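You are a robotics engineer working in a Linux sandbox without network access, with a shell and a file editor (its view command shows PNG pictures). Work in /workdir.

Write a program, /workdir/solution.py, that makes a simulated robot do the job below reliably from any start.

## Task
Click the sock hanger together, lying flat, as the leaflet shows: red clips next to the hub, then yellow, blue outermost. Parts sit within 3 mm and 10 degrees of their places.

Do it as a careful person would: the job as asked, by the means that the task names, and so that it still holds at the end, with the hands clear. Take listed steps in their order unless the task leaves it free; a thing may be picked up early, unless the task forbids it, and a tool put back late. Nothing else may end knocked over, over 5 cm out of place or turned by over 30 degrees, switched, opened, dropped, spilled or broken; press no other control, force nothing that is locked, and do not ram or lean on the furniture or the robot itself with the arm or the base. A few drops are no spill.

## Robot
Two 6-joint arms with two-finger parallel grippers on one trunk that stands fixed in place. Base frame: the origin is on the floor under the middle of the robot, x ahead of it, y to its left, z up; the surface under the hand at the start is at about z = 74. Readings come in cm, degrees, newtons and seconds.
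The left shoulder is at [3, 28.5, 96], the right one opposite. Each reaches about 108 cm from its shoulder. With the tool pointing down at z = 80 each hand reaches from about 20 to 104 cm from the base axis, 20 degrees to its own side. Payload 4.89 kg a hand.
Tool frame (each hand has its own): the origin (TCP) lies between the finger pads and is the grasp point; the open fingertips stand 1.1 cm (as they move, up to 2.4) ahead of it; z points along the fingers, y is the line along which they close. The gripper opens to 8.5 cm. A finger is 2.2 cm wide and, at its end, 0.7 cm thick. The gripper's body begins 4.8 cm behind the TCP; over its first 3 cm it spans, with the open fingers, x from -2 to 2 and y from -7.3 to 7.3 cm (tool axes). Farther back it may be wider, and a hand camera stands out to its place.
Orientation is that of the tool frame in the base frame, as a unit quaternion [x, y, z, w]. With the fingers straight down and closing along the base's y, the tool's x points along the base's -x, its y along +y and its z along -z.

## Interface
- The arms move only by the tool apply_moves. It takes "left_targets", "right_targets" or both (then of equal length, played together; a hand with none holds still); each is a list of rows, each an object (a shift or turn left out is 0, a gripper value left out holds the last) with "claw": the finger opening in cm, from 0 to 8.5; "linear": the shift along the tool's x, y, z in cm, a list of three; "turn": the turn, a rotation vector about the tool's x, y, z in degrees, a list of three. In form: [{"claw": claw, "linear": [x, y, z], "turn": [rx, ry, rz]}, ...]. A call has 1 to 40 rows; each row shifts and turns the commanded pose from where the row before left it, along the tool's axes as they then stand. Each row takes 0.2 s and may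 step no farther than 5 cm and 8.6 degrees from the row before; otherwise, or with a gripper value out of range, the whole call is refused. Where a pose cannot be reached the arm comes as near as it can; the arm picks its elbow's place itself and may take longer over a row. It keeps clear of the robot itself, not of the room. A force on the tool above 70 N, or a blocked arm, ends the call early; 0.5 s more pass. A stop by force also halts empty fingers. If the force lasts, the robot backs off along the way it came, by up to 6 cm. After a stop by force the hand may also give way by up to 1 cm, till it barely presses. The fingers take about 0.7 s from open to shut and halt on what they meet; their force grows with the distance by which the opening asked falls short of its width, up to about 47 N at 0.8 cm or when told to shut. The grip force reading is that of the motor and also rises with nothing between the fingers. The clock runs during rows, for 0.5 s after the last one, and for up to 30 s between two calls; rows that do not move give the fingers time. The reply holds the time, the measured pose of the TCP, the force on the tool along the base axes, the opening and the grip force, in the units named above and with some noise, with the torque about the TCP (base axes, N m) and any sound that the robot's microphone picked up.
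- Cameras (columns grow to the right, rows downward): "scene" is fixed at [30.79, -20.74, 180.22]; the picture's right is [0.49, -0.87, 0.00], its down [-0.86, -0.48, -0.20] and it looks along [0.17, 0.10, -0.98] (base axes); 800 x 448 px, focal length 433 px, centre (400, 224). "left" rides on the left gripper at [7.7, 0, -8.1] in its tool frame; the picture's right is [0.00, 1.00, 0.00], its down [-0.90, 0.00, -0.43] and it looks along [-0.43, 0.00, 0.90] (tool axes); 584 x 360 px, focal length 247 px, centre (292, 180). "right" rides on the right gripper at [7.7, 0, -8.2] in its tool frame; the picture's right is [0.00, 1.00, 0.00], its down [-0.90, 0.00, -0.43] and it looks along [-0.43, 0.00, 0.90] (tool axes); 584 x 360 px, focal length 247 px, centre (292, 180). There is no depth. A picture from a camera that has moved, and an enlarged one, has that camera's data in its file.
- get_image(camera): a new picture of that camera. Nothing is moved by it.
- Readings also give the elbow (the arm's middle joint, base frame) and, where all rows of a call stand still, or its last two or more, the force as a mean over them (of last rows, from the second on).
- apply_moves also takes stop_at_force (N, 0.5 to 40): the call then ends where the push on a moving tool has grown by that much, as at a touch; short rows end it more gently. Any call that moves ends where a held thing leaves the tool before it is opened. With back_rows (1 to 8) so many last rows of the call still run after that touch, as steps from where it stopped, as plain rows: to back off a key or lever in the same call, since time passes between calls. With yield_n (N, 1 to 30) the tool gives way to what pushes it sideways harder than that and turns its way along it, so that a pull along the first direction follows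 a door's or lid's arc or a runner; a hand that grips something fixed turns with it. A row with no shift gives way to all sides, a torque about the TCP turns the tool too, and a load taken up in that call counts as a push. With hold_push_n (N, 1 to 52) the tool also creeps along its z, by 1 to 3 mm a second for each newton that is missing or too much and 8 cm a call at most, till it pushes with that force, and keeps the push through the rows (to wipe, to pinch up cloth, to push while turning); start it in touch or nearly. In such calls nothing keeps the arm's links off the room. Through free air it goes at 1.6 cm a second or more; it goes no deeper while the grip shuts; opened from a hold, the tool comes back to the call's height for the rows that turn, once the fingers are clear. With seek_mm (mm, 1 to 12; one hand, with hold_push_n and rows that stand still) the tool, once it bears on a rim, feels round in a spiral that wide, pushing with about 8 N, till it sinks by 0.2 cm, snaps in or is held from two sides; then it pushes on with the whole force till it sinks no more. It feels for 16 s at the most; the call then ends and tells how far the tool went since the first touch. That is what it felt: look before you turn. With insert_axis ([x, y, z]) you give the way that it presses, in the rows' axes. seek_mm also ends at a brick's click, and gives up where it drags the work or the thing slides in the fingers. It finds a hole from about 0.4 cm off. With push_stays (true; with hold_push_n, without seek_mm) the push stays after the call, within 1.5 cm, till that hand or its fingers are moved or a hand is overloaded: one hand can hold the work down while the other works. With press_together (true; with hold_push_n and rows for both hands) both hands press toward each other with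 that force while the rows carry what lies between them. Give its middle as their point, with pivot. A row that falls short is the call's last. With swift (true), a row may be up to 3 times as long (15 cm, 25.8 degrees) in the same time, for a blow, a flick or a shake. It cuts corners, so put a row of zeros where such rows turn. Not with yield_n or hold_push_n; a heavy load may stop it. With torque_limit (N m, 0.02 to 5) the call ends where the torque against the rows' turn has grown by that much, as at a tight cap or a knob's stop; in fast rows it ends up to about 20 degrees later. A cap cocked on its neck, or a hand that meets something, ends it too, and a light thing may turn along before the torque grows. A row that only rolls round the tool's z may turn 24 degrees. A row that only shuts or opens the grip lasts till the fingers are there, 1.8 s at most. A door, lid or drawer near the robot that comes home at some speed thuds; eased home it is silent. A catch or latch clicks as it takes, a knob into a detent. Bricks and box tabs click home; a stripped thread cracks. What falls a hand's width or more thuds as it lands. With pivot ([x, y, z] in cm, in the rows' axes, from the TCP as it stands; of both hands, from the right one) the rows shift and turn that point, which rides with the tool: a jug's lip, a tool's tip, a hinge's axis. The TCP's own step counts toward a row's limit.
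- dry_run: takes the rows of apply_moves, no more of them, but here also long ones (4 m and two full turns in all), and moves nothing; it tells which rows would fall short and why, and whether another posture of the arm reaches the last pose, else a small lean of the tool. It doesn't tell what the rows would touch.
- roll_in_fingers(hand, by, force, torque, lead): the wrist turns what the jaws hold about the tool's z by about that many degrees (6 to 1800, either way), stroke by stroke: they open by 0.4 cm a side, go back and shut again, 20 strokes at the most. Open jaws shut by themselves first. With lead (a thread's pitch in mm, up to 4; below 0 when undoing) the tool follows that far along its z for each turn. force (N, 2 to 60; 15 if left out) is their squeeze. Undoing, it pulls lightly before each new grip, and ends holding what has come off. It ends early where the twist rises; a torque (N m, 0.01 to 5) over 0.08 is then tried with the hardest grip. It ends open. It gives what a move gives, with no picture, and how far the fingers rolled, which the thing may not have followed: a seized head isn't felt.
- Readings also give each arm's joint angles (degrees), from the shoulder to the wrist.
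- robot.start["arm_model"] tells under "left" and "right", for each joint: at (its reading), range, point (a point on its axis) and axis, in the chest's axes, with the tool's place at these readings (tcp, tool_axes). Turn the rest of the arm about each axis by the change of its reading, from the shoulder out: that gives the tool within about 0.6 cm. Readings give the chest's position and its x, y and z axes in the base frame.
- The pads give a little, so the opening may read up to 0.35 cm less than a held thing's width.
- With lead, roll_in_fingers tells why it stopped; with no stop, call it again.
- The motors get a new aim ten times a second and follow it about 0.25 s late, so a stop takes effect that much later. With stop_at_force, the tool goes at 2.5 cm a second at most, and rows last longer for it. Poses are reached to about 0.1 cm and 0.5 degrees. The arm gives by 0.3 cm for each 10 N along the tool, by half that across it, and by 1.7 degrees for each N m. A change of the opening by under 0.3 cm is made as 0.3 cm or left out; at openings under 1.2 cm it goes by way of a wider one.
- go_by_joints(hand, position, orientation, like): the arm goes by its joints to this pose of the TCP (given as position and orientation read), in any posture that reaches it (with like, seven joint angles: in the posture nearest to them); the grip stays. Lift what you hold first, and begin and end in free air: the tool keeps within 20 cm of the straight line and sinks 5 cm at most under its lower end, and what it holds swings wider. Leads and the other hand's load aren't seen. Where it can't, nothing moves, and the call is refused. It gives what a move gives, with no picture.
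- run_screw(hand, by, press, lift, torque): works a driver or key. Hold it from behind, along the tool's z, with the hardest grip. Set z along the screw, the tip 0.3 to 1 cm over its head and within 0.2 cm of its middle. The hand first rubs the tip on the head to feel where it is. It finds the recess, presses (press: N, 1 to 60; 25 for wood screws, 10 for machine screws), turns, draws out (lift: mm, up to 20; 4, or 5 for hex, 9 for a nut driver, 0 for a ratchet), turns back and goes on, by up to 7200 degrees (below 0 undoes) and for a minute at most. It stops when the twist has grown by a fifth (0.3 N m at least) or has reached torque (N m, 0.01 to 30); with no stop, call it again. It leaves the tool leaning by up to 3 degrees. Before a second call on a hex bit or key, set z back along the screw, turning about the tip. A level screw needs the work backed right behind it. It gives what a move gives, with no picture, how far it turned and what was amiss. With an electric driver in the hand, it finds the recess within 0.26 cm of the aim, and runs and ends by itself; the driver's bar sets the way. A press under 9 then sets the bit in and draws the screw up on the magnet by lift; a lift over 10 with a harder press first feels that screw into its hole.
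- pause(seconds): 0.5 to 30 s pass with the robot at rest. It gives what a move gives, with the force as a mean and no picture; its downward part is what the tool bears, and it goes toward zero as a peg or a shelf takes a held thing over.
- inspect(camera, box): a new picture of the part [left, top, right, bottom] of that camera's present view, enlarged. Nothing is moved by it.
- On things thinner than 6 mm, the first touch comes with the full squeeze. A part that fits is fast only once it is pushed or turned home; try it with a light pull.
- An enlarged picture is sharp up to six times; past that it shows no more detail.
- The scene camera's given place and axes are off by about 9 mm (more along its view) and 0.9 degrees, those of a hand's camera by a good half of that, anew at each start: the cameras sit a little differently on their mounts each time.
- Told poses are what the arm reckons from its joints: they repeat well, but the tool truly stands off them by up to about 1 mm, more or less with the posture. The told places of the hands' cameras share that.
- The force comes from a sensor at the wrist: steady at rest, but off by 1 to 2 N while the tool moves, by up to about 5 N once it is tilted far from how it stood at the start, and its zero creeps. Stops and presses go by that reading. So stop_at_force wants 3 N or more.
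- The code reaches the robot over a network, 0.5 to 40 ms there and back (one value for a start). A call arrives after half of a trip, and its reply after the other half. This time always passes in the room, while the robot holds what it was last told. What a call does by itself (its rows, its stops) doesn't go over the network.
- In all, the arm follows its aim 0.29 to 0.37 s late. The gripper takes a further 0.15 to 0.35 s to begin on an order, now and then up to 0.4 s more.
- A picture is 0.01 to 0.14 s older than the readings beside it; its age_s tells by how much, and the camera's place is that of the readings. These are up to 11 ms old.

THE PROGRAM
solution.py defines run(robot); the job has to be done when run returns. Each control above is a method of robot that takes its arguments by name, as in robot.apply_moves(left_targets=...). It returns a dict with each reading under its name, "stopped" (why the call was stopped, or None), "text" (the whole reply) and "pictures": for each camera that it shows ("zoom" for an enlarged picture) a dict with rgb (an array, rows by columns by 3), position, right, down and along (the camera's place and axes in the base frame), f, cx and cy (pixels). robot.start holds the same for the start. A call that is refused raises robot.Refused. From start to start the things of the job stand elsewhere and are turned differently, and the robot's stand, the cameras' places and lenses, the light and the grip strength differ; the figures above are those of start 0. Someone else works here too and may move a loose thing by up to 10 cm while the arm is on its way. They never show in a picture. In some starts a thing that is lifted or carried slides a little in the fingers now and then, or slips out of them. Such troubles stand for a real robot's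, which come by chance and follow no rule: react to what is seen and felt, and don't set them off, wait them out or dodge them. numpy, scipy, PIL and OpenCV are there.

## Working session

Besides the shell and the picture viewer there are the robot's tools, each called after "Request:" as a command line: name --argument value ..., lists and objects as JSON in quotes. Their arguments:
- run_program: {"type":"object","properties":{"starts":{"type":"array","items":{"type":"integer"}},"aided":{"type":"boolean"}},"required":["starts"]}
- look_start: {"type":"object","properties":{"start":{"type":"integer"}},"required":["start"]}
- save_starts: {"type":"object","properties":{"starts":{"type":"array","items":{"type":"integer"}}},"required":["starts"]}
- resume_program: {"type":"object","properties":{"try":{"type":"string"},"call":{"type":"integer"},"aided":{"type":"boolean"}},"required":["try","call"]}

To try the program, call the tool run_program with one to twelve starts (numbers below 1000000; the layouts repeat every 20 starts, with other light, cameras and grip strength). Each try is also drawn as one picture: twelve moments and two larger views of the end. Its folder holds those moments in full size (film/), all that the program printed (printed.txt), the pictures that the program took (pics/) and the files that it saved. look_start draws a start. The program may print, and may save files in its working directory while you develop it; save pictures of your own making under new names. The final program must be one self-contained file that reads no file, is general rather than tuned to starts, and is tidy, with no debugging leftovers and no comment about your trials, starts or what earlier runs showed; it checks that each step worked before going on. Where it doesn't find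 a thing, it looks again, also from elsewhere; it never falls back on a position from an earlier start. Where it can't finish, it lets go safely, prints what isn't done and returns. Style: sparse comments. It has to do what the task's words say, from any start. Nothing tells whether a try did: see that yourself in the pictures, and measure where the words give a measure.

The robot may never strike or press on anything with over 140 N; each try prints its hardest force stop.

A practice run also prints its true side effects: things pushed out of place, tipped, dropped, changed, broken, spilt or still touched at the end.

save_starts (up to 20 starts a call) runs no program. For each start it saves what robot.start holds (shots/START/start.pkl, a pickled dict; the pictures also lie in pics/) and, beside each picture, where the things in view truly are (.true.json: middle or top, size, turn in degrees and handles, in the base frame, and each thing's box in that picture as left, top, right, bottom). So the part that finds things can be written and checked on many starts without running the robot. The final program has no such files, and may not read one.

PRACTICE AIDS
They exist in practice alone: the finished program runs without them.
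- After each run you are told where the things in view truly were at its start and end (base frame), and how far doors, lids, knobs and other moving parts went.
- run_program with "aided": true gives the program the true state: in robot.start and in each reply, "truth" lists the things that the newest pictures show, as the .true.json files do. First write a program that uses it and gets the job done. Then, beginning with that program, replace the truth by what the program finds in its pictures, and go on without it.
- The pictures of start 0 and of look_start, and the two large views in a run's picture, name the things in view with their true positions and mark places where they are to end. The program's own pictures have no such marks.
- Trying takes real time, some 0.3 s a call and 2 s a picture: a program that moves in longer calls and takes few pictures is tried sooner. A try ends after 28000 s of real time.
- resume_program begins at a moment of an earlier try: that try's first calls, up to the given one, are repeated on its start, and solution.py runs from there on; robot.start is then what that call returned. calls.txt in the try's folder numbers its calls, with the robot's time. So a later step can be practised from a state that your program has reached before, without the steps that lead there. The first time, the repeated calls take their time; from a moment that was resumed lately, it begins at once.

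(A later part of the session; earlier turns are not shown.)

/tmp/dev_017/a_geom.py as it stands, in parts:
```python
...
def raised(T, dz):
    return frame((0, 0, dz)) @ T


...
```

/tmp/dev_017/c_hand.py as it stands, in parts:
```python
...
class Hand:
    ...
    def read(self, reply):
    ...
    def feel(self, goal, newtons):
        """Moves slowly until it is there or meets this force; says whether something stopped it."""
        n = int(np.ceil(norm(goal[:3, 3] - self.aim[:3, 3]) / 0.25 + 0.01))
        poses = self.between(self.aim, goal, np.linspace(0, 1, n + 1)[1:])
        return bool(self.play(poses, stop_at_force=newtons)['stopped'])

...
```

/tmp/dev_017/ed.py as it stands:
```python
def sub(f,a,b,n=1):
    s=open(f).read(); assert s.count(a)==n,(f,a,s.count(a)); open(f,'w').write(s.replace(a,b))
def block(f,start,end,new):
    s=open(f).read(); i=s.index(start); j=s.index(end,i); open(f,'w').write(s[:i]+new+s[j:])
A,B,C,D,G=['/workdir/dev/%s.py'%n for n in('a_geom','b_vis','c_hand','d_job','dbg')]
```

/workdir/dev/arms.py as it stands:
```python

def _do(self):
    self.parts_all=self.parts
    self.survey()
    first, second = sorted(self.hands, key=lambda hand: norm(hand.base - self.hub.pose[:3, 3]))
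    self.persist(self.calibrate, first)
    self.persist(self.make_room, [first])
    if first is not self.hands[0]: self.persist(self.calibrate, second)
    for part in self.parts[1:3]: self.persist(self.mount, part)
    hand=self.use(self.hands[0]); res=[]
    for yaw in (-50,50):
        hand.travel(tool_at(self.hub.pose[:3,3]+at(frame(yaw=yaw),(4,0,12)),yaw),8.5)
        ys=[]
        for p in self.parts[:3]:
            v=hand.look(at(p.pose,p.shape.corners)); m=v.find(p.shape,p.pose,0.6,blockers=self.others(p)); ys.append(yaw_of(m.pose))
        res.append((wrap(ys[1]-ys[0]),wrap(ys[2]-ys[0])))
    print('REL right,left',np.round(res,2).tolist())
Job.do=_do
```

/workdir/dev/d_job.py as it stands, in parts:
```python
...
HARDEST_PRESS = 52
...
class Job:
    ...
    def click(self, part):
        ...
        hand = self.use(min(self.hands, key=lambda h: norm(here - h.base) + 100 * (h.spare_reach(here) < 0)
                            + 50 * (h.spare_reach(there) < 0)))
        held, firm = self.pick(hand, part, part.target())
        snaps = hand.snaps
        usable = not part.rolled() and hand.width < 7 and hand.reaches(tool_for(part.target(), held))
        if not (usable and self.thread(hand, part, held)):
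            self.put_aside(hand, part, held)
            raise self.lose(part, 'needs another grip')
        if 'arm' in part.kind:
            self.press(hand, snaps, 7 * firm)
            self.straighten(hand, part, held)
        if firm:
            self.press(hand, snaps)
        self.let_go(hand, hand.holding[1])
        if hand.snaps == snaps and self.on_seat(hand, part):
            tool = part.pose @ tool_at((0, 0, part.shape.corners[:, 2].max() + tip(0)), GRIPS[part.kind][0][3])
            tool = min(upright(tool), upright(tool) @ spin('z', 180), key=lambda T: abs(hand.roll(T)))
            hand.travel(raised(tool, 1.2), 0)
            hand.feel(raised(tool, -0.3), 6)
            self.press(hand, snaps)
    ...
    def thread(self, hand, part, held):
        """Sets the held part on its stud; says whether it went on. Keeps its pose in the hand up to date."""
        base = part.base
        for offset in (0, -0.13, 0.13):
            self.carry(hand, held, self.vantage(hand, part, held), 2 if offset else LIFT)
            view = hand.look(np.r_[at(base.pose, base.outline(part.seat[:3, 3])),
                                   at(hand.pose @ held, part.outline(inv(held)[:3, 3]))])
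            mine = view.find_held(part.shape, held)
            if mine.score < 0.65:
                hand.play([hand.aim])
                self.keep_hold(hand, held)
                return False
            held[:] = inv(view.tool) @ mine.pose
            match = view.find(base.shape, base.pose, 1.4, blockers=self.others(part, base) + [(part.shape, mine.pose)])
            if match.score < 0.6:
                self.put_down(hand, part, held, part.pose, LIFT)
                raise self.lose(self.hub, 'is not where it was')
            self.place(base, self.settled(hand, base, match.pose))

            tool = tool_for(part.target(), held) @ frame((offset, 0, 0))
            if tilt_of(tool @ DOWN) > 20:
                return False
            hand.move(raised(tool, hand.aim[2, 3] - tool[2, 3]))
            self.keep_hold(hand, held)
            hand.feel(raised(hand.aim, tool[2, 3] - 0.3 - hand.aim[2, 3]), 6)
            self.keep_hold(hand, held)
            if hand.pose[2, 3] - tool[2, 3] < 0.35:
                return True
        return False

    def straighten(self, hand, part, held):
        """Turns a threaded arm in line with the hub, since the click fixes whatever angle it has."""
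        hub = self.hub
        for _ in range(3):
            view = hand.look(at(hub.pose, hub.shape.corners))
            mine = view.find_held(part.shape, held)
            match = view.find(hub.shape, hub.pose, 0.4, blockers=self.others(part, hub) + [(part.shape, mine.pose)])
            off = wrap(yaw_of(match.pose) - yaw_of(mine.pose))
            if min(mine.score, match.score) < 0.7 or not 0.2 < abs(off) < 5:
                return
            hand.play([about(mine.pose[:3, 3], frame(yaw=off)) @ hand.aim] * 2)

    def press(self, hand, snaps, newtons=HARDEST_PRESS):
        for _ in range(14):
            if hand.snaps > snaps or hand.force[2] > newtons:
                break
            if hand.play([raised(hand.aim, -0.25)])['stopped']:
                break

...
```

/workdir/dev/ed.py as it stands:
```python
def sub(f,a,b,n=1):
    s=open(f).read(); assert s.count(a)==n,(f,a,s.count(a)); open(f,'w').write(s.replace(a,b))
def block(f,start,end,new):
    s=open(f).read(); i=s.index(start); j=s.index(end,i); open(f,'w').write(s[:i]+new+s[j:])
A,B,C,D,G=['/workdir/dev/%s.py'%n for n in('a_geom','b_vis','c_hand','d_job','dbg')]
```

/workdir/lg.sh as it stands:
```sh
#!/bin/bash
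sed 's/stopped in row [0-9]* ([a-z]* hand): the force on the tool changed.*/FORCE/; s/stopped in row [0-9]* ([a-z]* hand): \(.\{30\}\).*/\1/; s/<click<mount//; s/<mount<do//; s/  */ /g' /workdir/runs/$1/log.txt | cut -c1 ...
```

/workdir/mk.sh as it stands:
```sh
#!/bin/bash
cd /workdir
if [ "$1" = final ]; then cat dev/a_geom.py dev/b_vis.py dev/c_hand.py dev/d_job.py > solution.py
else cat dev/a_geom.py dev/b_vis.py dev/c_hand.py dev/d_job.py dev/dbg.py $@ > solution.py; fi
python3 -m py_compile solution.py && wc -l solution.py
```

Request:
run_program --starts '[110,114,116,43,15,4]'

```text
start 110: the program ran to its end; ended at 130 s after 93 calls; force stops 0; side effects: none; picture: runs/018_start110/film.png
truly, at the start (base frame, cm): hanger hub middle [60.4, 11.4, 75.0], turned -89.0 degrees; left hanger arm middle [60.0, 50.8, 75.2], turned -9.0 degrees; right hanger arm middle [58.8, 45.5, 75.2], turned -9.0 degrees; hanger hook middle [63.9, 38.8, 75.2], turned -99.0 degrees; hub cover middle [50.6, 41.0, 75.0], turned -99.0 degrees; red sock clip middle [64.2, -12.5, 75.1], turned -94.0 degrees; yellow sock clip middle [50.5, -22.0, 75.1], turned -94.0 degrees; blue sock clip middle [50.9, -16.9, 75.1], turned -94.0 degrees; red sock clip middle [63.5, -22.9, 75.1], turned -94.0 degrees; yellow sock clip middle [51.2, -11.7, 75.1], turned -94.0 degrees; blue sock clip middle [63.8, -17.7, 75.1], turned -94.0 degrees; grey arm tray middle [58.9, 44.9, 74.5], turned -99.0 degrees; grey clip tray middle [56.1, -17.2, 74.5], turned -94.0 degrees; sock hanger leaflet middle [87.4, 14.5, 87.3], turned -92.0 degrees
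truly, at the end (base frame, cm): hanger hub middle [60.9, 11.5, 75.1], turned -89.0 degrees; left hanger arm middle [60.5, 20.9, 74.7], turned -89.0 degrees; right hanger arm middle [60.8, 2.1, 74.7], turned -89.0 degrees; hanger hook middle [63.9, 38.8, 75.2], turned -99.0 degrees; hub cover middle [50.6, 41.0, 75.0], turned -99.0 degrees; red sock clip middle [64.2, -12.5, 75.1], turned -94.0 degrees; yellow sock clip middle [50.5, -22.0, 75.1], turned -94.0 degrees; blue sock clip middle [50.9, -16.9, 75.1], turned -94.0 degrees; red sock clip middle [63.5, -22.9, 75.1], turned -94.0 degrees; yellow sock clip middle [51.2, -11.7, 75.1], turned -94.0 degrees; blue sock clip middle [63.8, -17.7, 75.1], turned -94.0 degrees; grey arm tray middle [58.9, 44.9, 74.5], turned -99.0 degrees
REL right,left [[-0.23, 0.26], [-0.28, 0.16]]
Not clicked on: hook, cover, red clip of the right arm, red clip of the left arm, yellow clip of the right arm, yellow clip of the left arm, blue clip of the right arm, blue clip of the left arm

start 114: the program ran to its end; ended at 146 s after 102 calls; force stops 0; side effects: none; picture: runs/018_start114/film.png
truly, at the start (base frame, cm): hanger hub middle [61.7, 6.0, 75.0], turned -82.0 degrees; left hanger arm middle [55.8, 40.7, 75.2], turned -6.0 degrees; right hanger arm middle [54.9, 35.3, 75.2], turned -6.0 degrees; hanger hook middle [60.4, 28.9, 75.2], turned -96.0 degrees; hub cover middle [47.0, 30.4, 75.0], turned -96.0 degrees; red sock clip middle [66.3, -22.3, 75.1], turned -85.0 degrees; yellow sock clip middle [54.3, -33.8, 75.1], turned -85.0 degrees; blue sock clip middle [53.8, -28.7, 75.1], turned -85.0 degrees; red sock clip middle [67.2, -32.7, 75.1], turned -85.0 degrees; yellow sock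 clip middle [53.3, -23.5, 75.1], turned -85.0 degrees; blue sock clip middle [66.7, -27.5, 75.1], turned -85.0 degrees; grey clip tray middle [59.1, -28.2, 74.5], turned -85.0 degrees; grey arm tray middle [55.0, 34.8, 74.5], turned -96.0 degrees; sock hanger leaflet middle [89.0, -0.8, 87.3], turned -91.0 degrees
truly, at the end (base frame, cm): hanger hub middle [61.7, 5.9, 75.1], turned -51.0 degrees; left hanger arm middle [55.6, 13.1, 74.7], turned -51.0 degrees; right hanger arm middle [67.2, -1.6, 74.7], turned -52.0 degrees; hanger hook middle [60.4, 28.9, 75.2], turned -96.0 degrees; hub cover middle [47.0, 30.4, 75.0], turned -96.0 degrees; red sock clip middle [66.3, -22.3, 75.1], turned -85.0 degrees; yellow sock clip middle [54.3, -33.8, 75.1], turned -85.0 degrees; blue sock clip middle [53.8, -28.7, 75.1], turned -85.0 degrees; red sock clip middle [67.2, -32.7, 75.1], turned -85.0 degrees; yellow sock clip middle [53.3, -23.5, 75.1], turned -85.0 degrees; blue sock clip middle [66.7, -27.5, 75.1], turned -85.0 degrees; grey arm tray middle [55.0, 34.8, 74.5], turned -96.0 degrees; grey clip tray middle [59.1, -28.2, 74.5], turned -85.0 degrees
REL right,left [[-1.1, -0.23], [-1.17, -0.27]]
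Not clicked on: hook, cover, red clip of the right arm, red clip of the left arm, yellow clip of the right arm, yellow clip of the left arm, blue clip of the right arm, blue clip of the left arm

start 116: the program ran to its end; ended at 183 s after 116 calls; force stops 0; side effects: none; picture: runs/018_start116/film.png
truly, at the start (base frame, cm): hanger hub middle [72.6, 9.2, 75.0], turned -113.0 degrees; left hanger arm middle [67.2, 46.2, 75.2], turned 2.0 degrees; right hanger arm middle [66.9, 40.8, 75.2], turned 2.0 degrees; hanger hook middle [73.2, 35.2, 75.2], turned -88.0 degrees; hub cover middle [59.8, 34.9, 75.0], turned -88.0 degrees; red sock clip middle [74.3, -18.7, 75.1], turned -89.0 degrees; yellow sock clip middle [61.4, -29.3, 75.1], turned -89.0 degrees; blue sock clip middle [61.3, -24.1, 75.1], turned -89.0 degrees; red sock clip middle [74.4, -29.1, 75.1], turned -89.0 degrees; yellow sock clip middle [61.3, -18.9, 75.1], turned -89.0 degrees; blue sock clip middle [74.3, -23.9, 75.1], turned -89.0 degrees; grey clip tray middle [66.6, -24.0, 74.5], turned -89.0 degrees; grey arm tray middle [67.1, 40.3, 74.5], turned -88.0 degrees; sock hanger leaflet middle [94.5, 3.0, 87.3], turned -91.0 degrees
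truly, at the end (base frame, cm): hanger hub middle [66.6, 9.1, 75.1], turned -74.0 degrees; left hanger arm middle [63.7, 18.0, 74.7], turned -74.0 degrees; right hanger arm middle [68.9, 0.0, 74.7], turned -74.0 degrees; hanger hook middle [73.2, 35.2, 75.2], turned -88.0 degrees; hub cover middle [59.8, 34.9, 75.0], turned -88.0 degrees; red sock clip middle [74.3, -18.7, 75.1], turned -89.0 degrees; yellow sock clip middle [61.4, -29.3, 75.1], turned -89.0 degrees; blue sock clip middle [61.3, -24.1, 75.1], turned -89.0 degrees; red sock clip middle [74.4, -29.1, 75.1], turned -89.0 degrees; yellow sock clip middle [61.3, -18.9, 75.1], turned -89.0 degrees; blue sock clip middle [74.3, -23.9, 75.1], turned -89.0 degrees; grey arm tray middle [67.1, 40.3, 74.5], turned -88.0 degrees
REL right,left [[-0.1, 0.37], [-0.14, 0.31]]
Not clicked on: hook, cover, red clip of the right arm, red clip of the left arm, yellow clip of the right arm, yellow clip of the left arm, blue clip of the right arm, blue clip of the left arm

start 43: the program ran to its end; ended at 142 s after 100 calls; force stops 0; side effects: none; picture: runs/018_start43/film.png
truly, at the start (base frame, cm): hanger hub middle [56.1, 5.8, 75.0], turned -95.0 degrees; left hanger arm middle [51.7, 46.0, 75.2], turned 0.0 degrees; right hanger arm middle [51.3, 40.6, 75.2], turned 0.0 degrees; hanger hook middle [57.4, 34.7, 75.2], turned -90.0 degrees; hub cover middle [44.0, 34.8, 75.0], turned -90.0 degrees; red sock clip middle [59.2, -17.3, 75.1], turned -91.0 degrees; yellow sock clip middle [46.1, -27.4, 75.1], turned -91.0 degrees; blue sock clip middle [46.1, -22.2, 75.1], turned -91.0 degrees; red sock clip middle [59.0, -27.7, 75.1], turned -91.0 degrees; yellow sock clip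 middle [46.2, -17.0, 75.1], turned -91.0 degrees; blue sock clip middle [59.1, -22.5, 75.1], turned -91.0 degrees; grey clip tray middle [51.4, -22.3, 74.5], turned -91.0 degrees; grey arm tray middle [51.5, 40.0, 74.5], turned -90.0 degrees; sock hanger leaflet middle [82.7, 3.5, 87.3], turned -91.0 degrees
truly, at the end (base frame, cm): hanger hub middle [54.1, 8.9, 75.1], turned -97.0 degrees; left hanger arm middle [54.9, 18.3, 74.7], turned -97.0 degrees; right hanger arm middle [52.8, -0.4, 74.7], turned -96.0 degrees; hanger hook middle [57.4, 34.7, 75.2], turned -90.0 degrees; hub cover middle [44.0, 34.8, 75.0], turned -90.0 degrees; red sock clip middle [59.2, -17.3, 75.1], turned -91.0 degrees; yellow sock clip middle [46.1, -27.4, 75.1], turned -91.0 degrees; blue sock clip middle [46.1, -22.2, 75.1], turned -91.0 degrees; red sock clip middle [59.0, -27.7, 75.1], turned -91.0 degrees; yellow sock clip middle [46.2, -17.0, 75.1], turned -91.0 degrees; blue sock clip middle [59.1, -22.5, 75.1], turned -91.0 degrees; grey arm tray middle [51.5, 40.0, 74.5], turned -90.0 degrees; grey clip tray middle [51.4, -22.3, 74.5], turned -91.0 degrees
REL right,left [[0.78, -0.05], [0.8, -0.16]]
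Not clicked on: hook, cover, red clip of the right arm, red clip of the left arm, yellow clip of the right arm, yellow clip of the left arm, blue clip of the right arm, blue clip of the left arm

start 15: the program ran to its end; ended at 162 s after 96 calls; force stops 0; side effects: none; picture: runs/018_start15/film.png
truly, at the start (base frame, cm): hanger hub middle [47.1, -0.5, 75.0], turned -83.0 degrees; left hanger arm middle [45.8, 36.3, 75.2], turned 2.0 degrees; right hanger arm middle [45.6, 30.9, 75.2], turned 2.0 degrees; hanger hook middle [51.9, 25.2, 75.2], turned -88.0 degrees; hub cover middle [38.4, 24.9, 75.0], turned -88.0 degrees; red sock clip middle [55.7, -26.3, 75.1], turned -86.0 degrees; yellow sock clip middle [43.5, -37.6, 75.1], turned -86.0 degrees; blue sock clip middle [43.1, -32.4, 75.1], turned -86.0 degrees; red sock clip middle [56.5, -36.6, 75.1], turned -86.0 degrees; yellow sock clip middle [42.7, -27.2, 75.1], turned -86.0 degrees; blue sock clip middle [56.1, -31.4, 75.1], turned -86.0 degrees; grey arm tray middle [45.8, 30.3, 74.5], turned -88.0 degrees; sock hanger leaflet middle [77.7, -9.2, 87.3], turned -84.0 degrees; grey clip tray middle [48.4, -32.0, 74.5], turned -86.0 degrees
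truly, at the end (base frame, cm): hanger hub middle [47.1, -0.8, 75.1], turned -83.0 degrees; left hanger arm middle [45.7, 8.5, 74.7], turned -83.0 degrees; right hanger arm middle [48.1, -10.1, 74.7], turned -83.0 degrees; hanger hook middle [51.9, 25.2, 75.2], turned -88.0 degrees; hub cover middle [38.4, 24.9, 75.0], turned -88.0 degrees; red sock clip middle [55.7, -26.3, 75.1], turned -86.0 degrees; yellow sock clip middle [43.5, -37.6, 75.1], turned -86.0 degrees; blue sock clip middle [43.1, -32.4, 75.1], turned -86.0 degrees; red sock clip middle [56.5, -36.6, 75.1], turned -86.0 degrees; yellow sock clip middle [42.7, -27.2, 75.1], turned -86.0 degrees; blue sock clip middle [56.1, -31.4, 75.1], turned -86.0 degrees; grey clip tray middle [48.4, -32.0, 74.5], turned -86.0 degrees; grey arm tray middle [45.8, 30.3, 74.5], turned -88.0 degrees
REL right,left [[-0.0, -0.06], [-0.01, -0.04]]
Not clicked on: hook, cover, red clip of the right arm, red clip of the left arm, yellow clip of the right arm, yellow clip of the left arm, blue clip of the right arm, blue clip of the left arm

start 4: the program ran to its end; ended at 138 s after 96 calls; force stops 0; side effects: none; picture: runs/018_start4/film.png
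truly, at the start (base frame, cm): hanger hub middle [63.5, 6.3, 75.0], turned -87.0 degrees; left hanger arm middle [65.5, 46.2, 75.2], turned -2.0 degrees; right hanger arm middle [65.0, 40.8, 75.2], turned -2.0 degrees; hanger hook middle [71.0, 34.8, 75.2], turned -92.0 degrees; hub cover middle [57.5, 35.2, 75.0], turned -92.0 degrees; red sock clip middle [69.7, -17.9, 75.1], turned -92.0 degrees; yellow sock clip middle [56.3, -27.7, 75.1], turned -92.0 degrees; blue sock clip middle [56.5, -22.5, 75.1], turned -92.0 degrees; red sock clip middle [69.3, -28.3, 75.1], turned -92.0 degrees; yellow sock clip middle [56.8, -17.3, 75.1], turned -92.0 degrees; blue sock clip middle [69.5, -23.1, 75.1], turned -92.0 degrees; grey arm tray middle [65.2, 40.2, 74.5], turned -92.0 degrees; grey clip tray middle [61.8, -22.7, 74.5], turned -92.0 degrees; sock hanger leaflet middle [93.6, 2.3, 87.3], turned -74.0 degrees
truly, at the end (base frame, cm): hanger hub middle [63.6, 6.3, 75.1], turned -83.0 degrees; left hanger arm middle [62.4, 15.6, 74.7], turned -84.0 degrees; right hanger arm middle [64.4, -3.0, 74.7], turned -84.0 degrees; hanger hook middle [71.0, 34.8, 75.2], turned -92.0 degrees; hub cover middle [57.5, 35.2, 75.0], turned -92.0 degrees; red sock clip middle [69.7, -17.9, 75.1], turned -92.0 degrees; yellow sock clip middle [56.3, -27.7, 75.1], turned -92.0 degrees; blue sock clip middle [56.5, -22.5, 75.1], turned -92.0 degrees; red sock clip middle [69.3, -28.3, 75.1], turned -92.0 degrees; yellow sock clip middle [56.8, -17.3, 75.1], turned -92.0 degrees; blue sock clip middle [69.5, -23.1, 75.1], turned -92.0 degrees; grey arm tray middle [65.2, 40.2, 74.5], turned -92.0 degrees
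REL right,left [[-0.76, -0.16], [-0.88, -0.23]]
Not clicked on: hook, cover, red clip of the right arm, red clip of the left arm, yellow clip of the right arm, yellow clip of the left arm, blue clip of the right arm, blue clip of the left arm
```

```bash
cd /workdir && for s in 114 43 4 110; do echo == $s; W=170 ./lg.sh 018_start$s | sed -n '/THREAD/,/MOUNTED right/p' | sed '/MOUNTED right/q' | sed 's/<click//; s/<_do//'; done
```

```text
== 114
 THREAD True above seat [-0.05 0.03 0.10 | -0.2 0.0 -0.2]
 t88 l press [63.55 3.27 76.96] yaw -55 miss [ 0.02 -0.01 0.25] F [-0.1 0.6 4.8] w 2.2 
 t88 l press [63.61 3.28 76.98] yaw -55 miss [0.08 0. 0.52] F [-1.4 1.6 11.4] w 2.2 
 ov027 straighten held right arm score 0.79 n 126 moved [-0.01 0.00 -0.00 | -0.0 -0.0 0.2]
 ov028 straighten hub score 0.93 n 231 moved [-0.00 0.11 0.00 | -0.0 0.1 1.2] at [61.61 6. 73.92] yaw -53.8 tilt 0.1
 t90 l straighten [63.66 3.26 76.98] yaw -54 miss [ 0.11 -0.03 0.52] F [-1.9 1.3 10.8] w 2.2 
 ov029 straighten held right arm score 0.79 n 125 moved [-0.00 -0.00 -0.00 | -0.0 -0.0 0.2]
 ov030 straighten hub score 0.92 n 230 moved [0.02 0.04 0.01 | -0.0 0.2 2.6] at [61.57 5.94 73.92] yaw -52.4 tilt 0.2
 t91 l straighten [63.65 3.29 76.98] yaw -53 miss [ 0.08 -0.02 0.52] F [ 1.6 -0.6 8.5] w 2.2 
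 ov031 straighten held right arm score 0.79 n 125 moved [-0.01 0.00 -0.00 | -0.0 -0.0 0.2]
 ov032 straighten hub score 0.94 n 232 moved [0.04 0.00 -0.00 | -0.1 0.1 3.6] at [61.55 5.9 73.91] yaw -51.4 tilt 0.2
 t93 l straighten [63.7 3.24 76.98] yaw -52 miss [ 0.11 -0.08 0.52] F [-2.3 1.3 11.3] w 2.2 
 t94 l press [63.7 3.24 76.98] yaw -52 miss [ 0.11 -0.08 0.77] F [ 1.5 0.3 12.7] w 2.2 
 t95 l press [63.71 3.24 76.96] yaw -52 miss [ 0.12 -0.08 1. ] F [-1.6 0.8 20.8] w 2.2 
 t96 l press [63.73 3.24 76.95] yaw -52 miss [ 0.14 -0.08 1.24] F [-3.6 0.2 26. ] w 2.2 
 t96 l press [63.69 3.25 76.86] yaw -52 miss [ 0.1 -0.07 1.4 ] F [-5.3 1.7 29.4] w 2.2 ['heard: snap']
 t98 l let_go [63.7 3.26 76.87] yaw -52 miss [0.01 0.01 0.01] F [ 0.4 -0.3 0.3] w 3.21 
 t100 l move<let_go [63.6 3.34 81.49] yaw -52 miss [-0.09 0.09 -1.37] F [ 0.3 0. -0.6] w 3.21 
 ov033 on_seat right arm score 0.95 n 186 moved [0.02 0.12 -0.06 | -0.6 0.1 3.2] at [62.84 4.26 73.86] yaw -51.8 tilt 0.6
 ov034 on_seat hub score 0.85 n 210 moved [-0.01 -0.04 -0.00 | 0.0 0.1 4.3] at [61.49 5.92 73.92] yaw -50.7 tilt 0.1
 CHECK right arm True
MOUNTED right arm real 127
== 43
 THREAD True above seat [-0.02 0.03 0.13 | 0.1 -0.0 -0.1]
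 t86 l press [53.69 5.32 77.13] yaw -94 miss [ 0.02 -0.01 0.25] F [-0.7 0.4 4.8] w 2.21 
 t86 l press [53.72 5.3 77.12] yaw -94 miss [ 0.05 -0.03 0.49] F [-1.9 1.1 12. ] w 2.21 
 ov027 straighten held right arm score 0.80 n 127 moved [-0.01 -0.00 -0.00 | 0.0 -0.0 -0.1]
 ov028 straighten hub score 0.92 n 237 moved [-0.11 -0.07 0.01 | -0.1 0.1 -0.7] at [53.97 8.95 73.97] yaw -95.6 tilt 0.1
 t88 l straighten [53.7 5.28 77.12] yaw -95 miss [ 0.05 -0.05 0.49] F [-1.1 -0.8 11.4] w 2.21 
 ov029 straighten held right arm score 0.83 n 126 moved [-0.00 -0.00 -0.00 | 0.0 -0.0 -0.0]
 ov030 straighten hub score 0.94 n 234 moved [-0.09 -0.01 0.02 | -0.1 0.0 -1.6] at [54.03 8.92 73.97] yaw -96.5 tilt 0.1
 t89 l straighten [53.68 5.28 77.12] yaw -96 miss [ 0.05 -0.05 0.49] F [ 1. -0.2 11.4] w 2.21 
 ov031 straighten held right arm score 0.83 n 126 moved [-0.01 -0.00 -0.00 | 0.0 -0.0 -0.0]
 ov032 straighten hub score 0.94 n 231 moved [-0.05 0.01 0.03 | -0.0 0.1 -2.3] at [54.05 8.88 73.98] yaw -97.2 tilt 0.1
 t90 l straighten [53.68 5.29 77.12] yaw -96 miss [ 0.06 -0.05 0.49] F [-0.3 -0.9 11.9] w 2.21 
 t91 l press [53.69 5.29 77.12] yaw -96 miss [ 0.07 -0.05 0.74] F [ 0.2 0.2 15.8] w 2.21 
 t92 l press [53.7 5.27 77.1 ] yaw -96 miss [ 0.08 -0.07 0.97] F [-1.1 1.2 22.8] w 2.21 
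 t93 l press [53.7 5.26 77.09] yaw -96 miss [ 0.08 -0.08 1.21] F [-2.5 2.1 27.9] w 2.21 
 t94 l press [53.69 5.25 76.99] yaw -96 miss [ 0.07 -0.09 1.36] F [-4.6 3.6 33.2] w 2.21 ['heard: snap']
 t96 l let_go [53.69 5.25 76.99] yaw -96 miss [0. 0. 0.] F [-0.1 -0.4 0.1] w 3.19 
 t98 l move<let_go [53.62 5.28 81.59] yaw -96 miss [-0.07 0.03 -1.4 ] F [ 0.1 0.2 -0.6] w 3.19 
 ov033 on_seat right arm score 0.94 n 211 moved [-0.06 -0.09 0.03 | -0.2 -0.3 -1.9] at [53.77 6.81 73.99] yaw -96.8 tilt 0.3
 ov034 on_seat hub score 0.89 n 209 moved [-0.06 0.01 0.01 | -0.1 0.0 -2.8] at [54.05 8.89 73.96] yaw -97.7 tilt 0.1
 CHECK right arm True
MOUNTED right arm real 128
== 4
 THREAD True above seat [0.12 -0.00 0.12 | -0.3 0.3 -0.1]
 t82 l press [63.86 2.73 77.05] yaw -86 miss [ 0.03 -0.01 0.24] F [-0.1 -0.2 4.6] w 2.21 
 t83 l press [63.86 2.69 77.03] yaw -86 miss [ 0.03 -0.05 0.47] F [-0.1 0.9 10.6] w 2.21 
 ov026 straighten held right arm score 0.83 n 120 moved [-0.01 0.00 -0.00 | 0.0 -0.0 0.0]
 ov027 straighten hub score 0.89 n 231 moved [-0.00 0.08 0.00 | -0.0 0.2 1.0] at [63.73 6.33 73.98] yaw -85.8 tilt 0.2
 t84 l straighten [63.91 2.65 77.03] yaw -85 miss [ 0.05 -0.09 0.47] F [-2. 0.6 10.8] w 2.21 
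 ov028 straighten held right arm score 0.81 n 120 moved [-0.01 0.00 -0.00 | 0.0 -0.0 0.0]
 ov029 straighten hub score 0.90 n 236 moved [0.02 0.05 0.00 | -0.1 0.2 2.1] at [63.71 6.32 73.98] yaw -84.7 tilt 0.3
 t86 l straighten [63.94 2.67 77.03] yaw -84 miss [ 0.06 -0.07 0.47] F [-1. -0.5 11.3] w 2.21 
 ov030 straighten held right arm score 0.82 n 120 moved [-0.00 -0.00 -0.00 | 0.0 -0.0 -0.0]
 ov031 straighten hub score 0.91 n 243 moved [0.06 -0.03 -0.01 | -0.1 0.1 3.0] at [63.63 6.27 73.97] yaw -83.7 tilt 0.1
 t87 l straighten [63.93 2.69 77.03] yaw -83 miss [ 0.02 -0.05 0.47] F [ 0.4 -0.5 10.4] w 2.21 
 t88 l press [63.96 2.66 77.02] yaw -83 miss [ 0.05 -0.08 0.71] F [-0.6 0. 15.4] w 2.21 
 t89 l press [63.92 2.68 76.93] yaw -83 miss [ 0.01 -0.06 0.87] F [-3.3 -0.3 19.3] w 2.21 ['heard: snap']
 t90 l let_go [63.91 2.69 76.92] yaw -83 miss [-0.01 0.01 -0.01] F [0.2 0.3 0.4] w 3.19 
 t92 l move<let_go [63.91 2.74 82.07] yaw -83 miss [-0.01 0.06 -0.86] F [-0.7 -0.1 -0.3] w 3.19 
 ov032 on_seat right arm score 0.97 n 188 moved [0.13 0.09 -0.12 | -0.4 -0.4 3.1] at [63.88 4.11 73.86] yaw -83.6 tilt 0.6
 ov033 on_seat hub score 0.85 n 223 moved [0.06 -0.05 -0.00 | 0.0 0.1 3.9] at [63.61 6.26 73.97] yaw -82.8 tilt 0.1
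 CHECK right arm True
MOUNTED right arm real 124
== 110
 THREAD True above seat [-0.03 -0.03 0.15 | 0.3 -0.1 -0.2]
 t70 l press [60.52 8.04 77.06] yaw -90 miss [0.02 0. 0.23] F [-0.7 0.3 4.9] w 2.21 
 t71 l press [60.57 8.01 77.05] yaw -90 miss [ 0.07 -0.03 0.47] F [-1.4 0.7 11.8] w 2.21 
 ov025 straighten held right arm score 0.80 n 119 moved [-0.00 0.00 -0.00 | 0.0 -0.0 -0.1]
 ov026 straighten hub score 0.89 n 232 moved [-0.05 0.05 0.01 | -0.0 0.0 0.1] at [60.53 11.42 73.99] yaw -89.1 tilt 0.0
 t72 l straighten [60.58 8.02 77.05] yaw -89 miss [ 0.07 -0.02 0.47] F [ 0.4 0.2 11.5] w 2.21 
 ov027 straighten held right arm score 0.82 n 119 moved [0.00 0.00 -0.00 | 0.0 -0.0 -0.2]
 ov028 straighten hub score 0.89 n 238 moved [-0.08 0.05 0.00 | -0.0 0.0 0.4] at [60.52 11.45 73.99] yaw -88.8 tilt 0.0
 t73 l straighten [60.61 8. 77.04] yaw -89 miss [ 0.09 -0.04 0.46] F [-1.9 0.4 12. ] w 2.21 
 ov029 straighten held right arm score 0.80 n 119 moved [-0.00 0.00 -0.00 | 0.0 -0.0 -0.2]
 ov030 straighten hub score 0.91 n 238 moved [-0.07 0.04 0.01 | -0.0 0.1 0.8] at [60.52 11.45 74. ] yaw -88.4 tilt 0.1
 t75 l straighten [60.61 8.01 77.04] yaw -88 miss [ 0.08 -0.03 0.46] F [-2. 0.7 14.6] w 2.21 
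 t76 l press [60.62 8.01 77.04] yaw -88 miss [ 0.09 -0.03 0.71] F [-1.5 0. 15.2] w 2.21 
 t77 l press [60.6 8.01 77.01] yaw -88 miss [ 0.07 -0.03 0.93] F [-2.5 0.2 21. ] w 2.21 
 t78 l press [60.57 8.01 76.92] yaw -88 miss [ 0.04 -0.03 1.09] F [-4.5 0.1 25.4] w 2.21 ['heard: snap']
 t80 l let_go [60.57 8.01 76.93] yaw -88 miss [0. 0. 0.01] F [0. 0.2 0.9] w 3.19 
 t82 l move<let_go [60.5 8.06 81.81] yaw -88 miss [-0.07 0.05 -1.11] F [0.4 0. 0.3] w 3.19 
 ov031 on_seat right arm score 0.98 n 191 moved [-0.03 0.07 -0.05 | -0.3 -0.5 1.0] at [60.57 9.3 73.93] yaw -88.2 tilt 0.5
 ov032 on_seat hub score 0.81 n 208 moved [-0.08 0.02 0.01 | -0.0 -0.0 1.2] at [60.5 11.45 73.99] yaw -87.9 tilt 0.0
 CHECK right arm True
MOUNTED right arm real 109
```

```bash
cd /workdir && python3 - <<'EOF'
exec(open('/workdir/dev/ed.py').read())
sub(D,'''        if 'arm' in part.kind:
            self.press(hand, snaps, 7 * firm)
            self.straighten(hand, part, held)
''','')
sub(D,'''    def press(self, hand, snaps, newtons=HARDEST_PRESS):
        for _ in range(14):
            if hand.snaps > snaps or hand.force[2] > newtons:
''','''    def press(self, hand, snaps):
        for _ in range(14):
            if hand.snaps > snaps or hand.force[2] > HARDEST_PRESS:
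''')
sub(D,'''            hand.feel(raised(hand.aim, tool[2, 3] - 0.3 - hand.aim[2, 3]), 6)
''','''            if 'arm' in part.kind and not hand.feel(raised(hand.aim, tool[2, 3] + 0.4 - hand.aim[2, 3]), 6):
                self.straighten(hand, part, held)
            hand.feel(raised(hand.aim, tool[2, 3] - 0.3 - hand.aim[2, 3]), 6)
''')
sub(D,'Turns a threaded arm in line with the hub, since the click fixes whatever angle it has.','Turns a half-threaded arm in line with the hub, since the click fixes whatever angle it has.')
EOF
./mk.sh dev/arms.py
```

```text
1318 solution.py
```

Request:
run_program --starts '[110,114,43,4]'

```text
start 110: the program ran to its end; ended at 129 s after 91 calls; force stops 0; side effects: none; picture: runs/019_start110/film.png
truly, at the start (base frame, cm): hanger hub middle [60.4, 11.4, 75.0], turned -89.0 degrees; left hanger arm middle [60.0, 50.8, 75.2], turned -9.0 degrees; right hanger arm middle [58.8, 45.5, 75.2], turned -9.0 degrees; hanger hook middle [63.9, 38.8, 75.2], turned -99.0 degrees; hub cover middle [50.6, 41.0, 75.0], turned -99.0 degrees; red sock clip middle [64.2, -12.5, 75.1], turned -94.0 degrees; yellow sock clip middle [50.5, -22.0, 75.1], turned -94.0 degrees; blue sock clip middle [50.9, -16.9, 75.1], turned -94.0 degrees; red sock clip middle [63.5, -22.9, 75.1], turned -94.0 degrees; yellow sock clip middle [51.2, -11.7, 75.1], turned -94.0 degrees; blue sock clip middle [63.8, -17.7, 75.1], turned -94.0 degrees; grey arm tray middle [58.9, 44.9, 74.5], turned -99.0 degrees; grey clip tray middle [56.1, -17.2, 74.5], turned -94.0 degrees; sock hanger leaflet middle [87.4, 14.5, 87.3], turned -92.0 degrees
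truly, at the end (base frame, cm): hanger hub middle [60.6, 11.4, 75.1], turned -89.0 degrees; left hanger arm middle [60.1, 20.8, 74.7], turned -88.0 degrees; right hanger arm middle [60.4, 2.0, 74.7], turned -90.0 degrees; hanger hook middle [63.9, 38.8, 75.2], turned -99.0 degrees; hub cover middle [50.6, 41.0, 75.0], turned -99.0 degrees; red sock clip middle [64.2, -12.5, 75.1], turned -94.0 degrees; yellow sock clip middle [50.5, -22.0, 75.1], turned -94.0 degrees; blue sock clip middle [50.9, -16.9, 75.1], turned -94.0 degrees; red sock clip middle [63.5, -22.9, 75.1], turned -94.0 degrees; yellow sock clip middle [51.2, -11.7, 75.1], turned -94.0 degrees; blue sock clip middle [63.8, -17.7, 75.1], turned -94.0 degrees; grey arm tray middle [58.9, 44.9, 74.5], turned -99.0 degrees
REL right,left [[-0.95, 0.6], [-0.96, 0.52]]
Not clicked on: hook, cover, red clip of the right arm, red clip of the left arm, yellow clip of the right arm, yellow clip of the left arm, blue clip of the right arm, blue clip of the left arm

start 114: the program ran to its end; ended at 144 s after 99 calls; force stops 1, the hardest at 70 N; side effects: none; picture: runs/019_start114/film.png
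truly, at the start (base frame, cm): hanger hub middle [61.7, 6.0, 75.0], turned -82.0 degrees; left hanger arm middle [55.8, 40.7, 75.2], turned -6.0 degrees; right hanger arm middle [54.9, 35.3, 75.2], turned -6.0 degrees; hanger hook middle [60.4, 28.9, 75.2], turned -96.0 degrees; hub cover middle [47.0, 30.4, 75.0], turned -96.0 degrees; red sock clip middle [66.3, -22.3, 75.1], turned -85.0 degrees; yellow sock clip middle [54.3, -33.8, 75.1], turned -85.0 degrees; blue sock clip middle [53.8, -28.7, 75.1], turned -85.0 degrees; red sock clip middle [67.2, -32.7, 75.1], turned -85.0 degrees; yellow sock clip middle [53.3, -23.5, 75.1], turned -85.0 degrees; blue sock clip middle [66.7, -27.5, 75.1], turned -85.0 degrees; grey clip tray middle [59.1, -28.2, 74.5], turned -85.0 degrees; grey arm tray middle [55.0, 34.8, 74.5], turned -96.0 degrees; sock hanger leaflet middle [89.0, -0.8, 87.3], turned -91.0 degrees
truly, at the end (base frame, cm): hanger hub middle [61.8, 6.0, 75.1], turned -55.0 degrees; left hanger arm middle [56.2, 13.6, 74.7], turned -55.0 degrees; right hanger arm middle [67.0, -1.8, 74.7], turned -55.0 degrees; hanger hook middle [60.4, 28.9, 75.2], turned -96.0 degrees; hub cover middle [47.0, 30.4, 75.0], turned -96.0 degrees; red sock clip middle [66.3, -22.3, 75.1], turned -85.0 degrees; yellow sock clip middle [54.3, -33.8, 75.1], turned -85.0 degrees; blue sock clip middle [53.8, -28.7, 75.1], turned -85.0 degrees; red sock clip middle [67.2, -32.7, 75.1], turned -85.0 degrees; yellow sock clip middle [53.3, -23.5, 75.1], turned -85.0 degrees; blue sock clip middle [66.7, -27.5, 75.1], turned -85.0 degrees; grey arm tray middle [55.0, 34.8, 74.5], turned -96.0 degrees; grey clip tray middle [59.1, -28.2, 74.5], turned -85.0 degrees
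REL right,left [[-0.31, -0.41], [-0.37, -0.42]]
Not clicked on: hook, cover, red clip of the right arm, red clip of the left arm, yellow clip of the right arm, yellow clip of the left arm, blue clip of the right arm, blue clip of the left arm

start 43: the program ran to its end; ended at 143 s after 101 calls; force stops 0; side effects: none; picture: runs/019_start43/film.png
truly, at the start (base frame, cm): hanger hub middle [56.1, 5.8, 75.0], turned -95.0 degrees; left hanger arm middle [51.7, 46.0, 75.2], turned 0.0 degrees; right hanger arm middle [51.3, 40.6, 75.2], turned 0.0 degrees; hanger hook middle [57.4, 34.7, 75.2], turned -90.0 degrees; hub cover middle [44.0, 34.8, 75.0], turned -90.0 degrees; red sock clip middle [59.2, -17.3, 75.1], turned -91.0 degrees; yellow sock clip middle [46.1, -27.4, 75.1], turned -91.0 degrees; blue sock clip middle [46.1, -22.2, 75.1], turned -91.0 degrees; red sock clip middle [59.0, -27.7, 75.1], turned -91.0 degrees; yellow sock clip middle [46.2, -17.0, 75.1], turned -91.0 degrees; blue sock clip middle [59.1, -22.5, 75.1], turned -91.0 degrees; grey clip tray middle [51.4, -22.3, 74.5], turned -91.0 degrees; grey arm tray middle [51.5, 40.0, 74.5], turned -90.0 degrees; sock hanger leaflet middle [82.7, 3.5, 87.3], turned -91.0 degrees
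truly, at the end (base frame, cm): hanger hub middle [53.9, 8.9, 75.1], turned -94.0 degrees; left hanger arm middle [54.4, 18.2, 74.7], turned -94.0 degrees; right hanger arm middle [53.1, -0.5, 74.7], turned -94.0 degrees; hanger hook middle [57.4, 34.7, 75.2], turned -90.0 degrees; hub cover middle [44.0, 34.8, 75.0], turned -90.0 degrees; red sock clip middle [59.2, -17.3, 75.1], turned -91.0 degrees; yellow sock clip middle [46.1, -27.4, 75.1], turned -91.0 degrees; blue sock clip middle [46.1, -22.2, 75.1], turned -91.0 degrees; red sock clip middle [59.0, -27.7, 75.1], turned -91.0 degrees; yellow sock clip middle [46.2, -17.0, 75.1], turned -91.0 degrees; blue sock clip middle [59.1, -22.5, 75.1], turned -91.0 degrees; grey arm tray middle [51.5, 40.0, 74.5], turned -90.0 degrees; grey clip tray middle [51.4, -22.3, 74.5], turned -91.0 degrees
REL right,left [[0.68, 0.03], [0.71, -0.06]]
Not clicked on: hook, cover, red clip of the right arm, red clip of the left arm, yellow clip of the right arm, yellow clip of the left arm, blue clip of the right arm, blue clip of the left arm

start 4: the program ran to its end; ended at 139 s after 96 calls; force stops 0; side effects: none; picture: runs/019_start4/film.png
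truly, at the start (base frame, cm): hanger hub middle [63.5, 6.3, 75.0], turned -87.0 degrees; left hanger arm middle [65.5, 46.2, 75.2], turned -2.0 degrees; right hanger arm middle [65.0, 40.8, 75.2], turned -2.0 degrees; hanger hook middle [71.0, 34.8, 75.2], turned -92.0 degrees; hub cover middle [57.5, 35.2, 75.0], turned -92.0 degrees; red sock clip middle [69.7, -17.9, 75.1], turned -92.0 degrees; yellow sock clip middle [56.3, -27.7, 75.1], turned -92.0 degrees; blue sock clip middle [56.5, -22.5, 75.1], turned -92.0 degrees; red sock clip middle [69.3, -28.3, 75.1], turned -92.0 degrees; yellow sock clip middle [56.8, -17.3, 75.1], turned -92.0 degrees; blue sock clip middle [69.5, -23.1, 75.1], turned -92.0 degrees; grey arm tray middle [65.2, 40.2, 74.5], turned -92.0 degrees; grey clip tray middle [61.8, -22.7, 74.5], turned -92.0 degrees; sock hanger leaflet middle [93.6, 2.3, 87.3], turned -74.0 degrees
truly, at the end (base frame, cm): hanger hub middle [63.7, 6.5, 75.1], turned -87.0 degrees; left hanger arm middle [62.9, 15.8, 74.7], turned -87.0 degrees; right hanger arm middle [63.9, -2.9, 74.7], turned -87.0 degrees; hanger hook middle [71.0, 34.8, 75.2], turned -92.0 degrees; hub cover middle [57.5, 35.2, 75.0], turned -92.0 degrees; red sock clip middle [69.7, -17.9, 75.1], turned -92.0 degrees; yellow sock clip middle [56.3, -27.7, 75.1], turned -92.0 degrees; blue sock clip middle [56.5, -22.5, 75.1], turned -92.0 degrees; red sock clip middle [69.3, -28.3, 75.1], turned -92.0 degrees; yellow sock clip middle [56.8, -17.3, 75.1], turned -92.0 degrees; blue sock clip middle [69.5, -23.1, 75.1], turned -92.0 degrees; grey arm tray middle [65.2, 40.2, 74.5], turned -92.0 degrees
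REL right,left [[-0.27, 0.01], [-0.32, -0.01]]
Not clicked on: hook, cover, red clip of the right arm, red clip of the left arm, yellow clip of the right arm, yellow clip of the left arm, blue clip of the right arm, blue clip of the left arm
```

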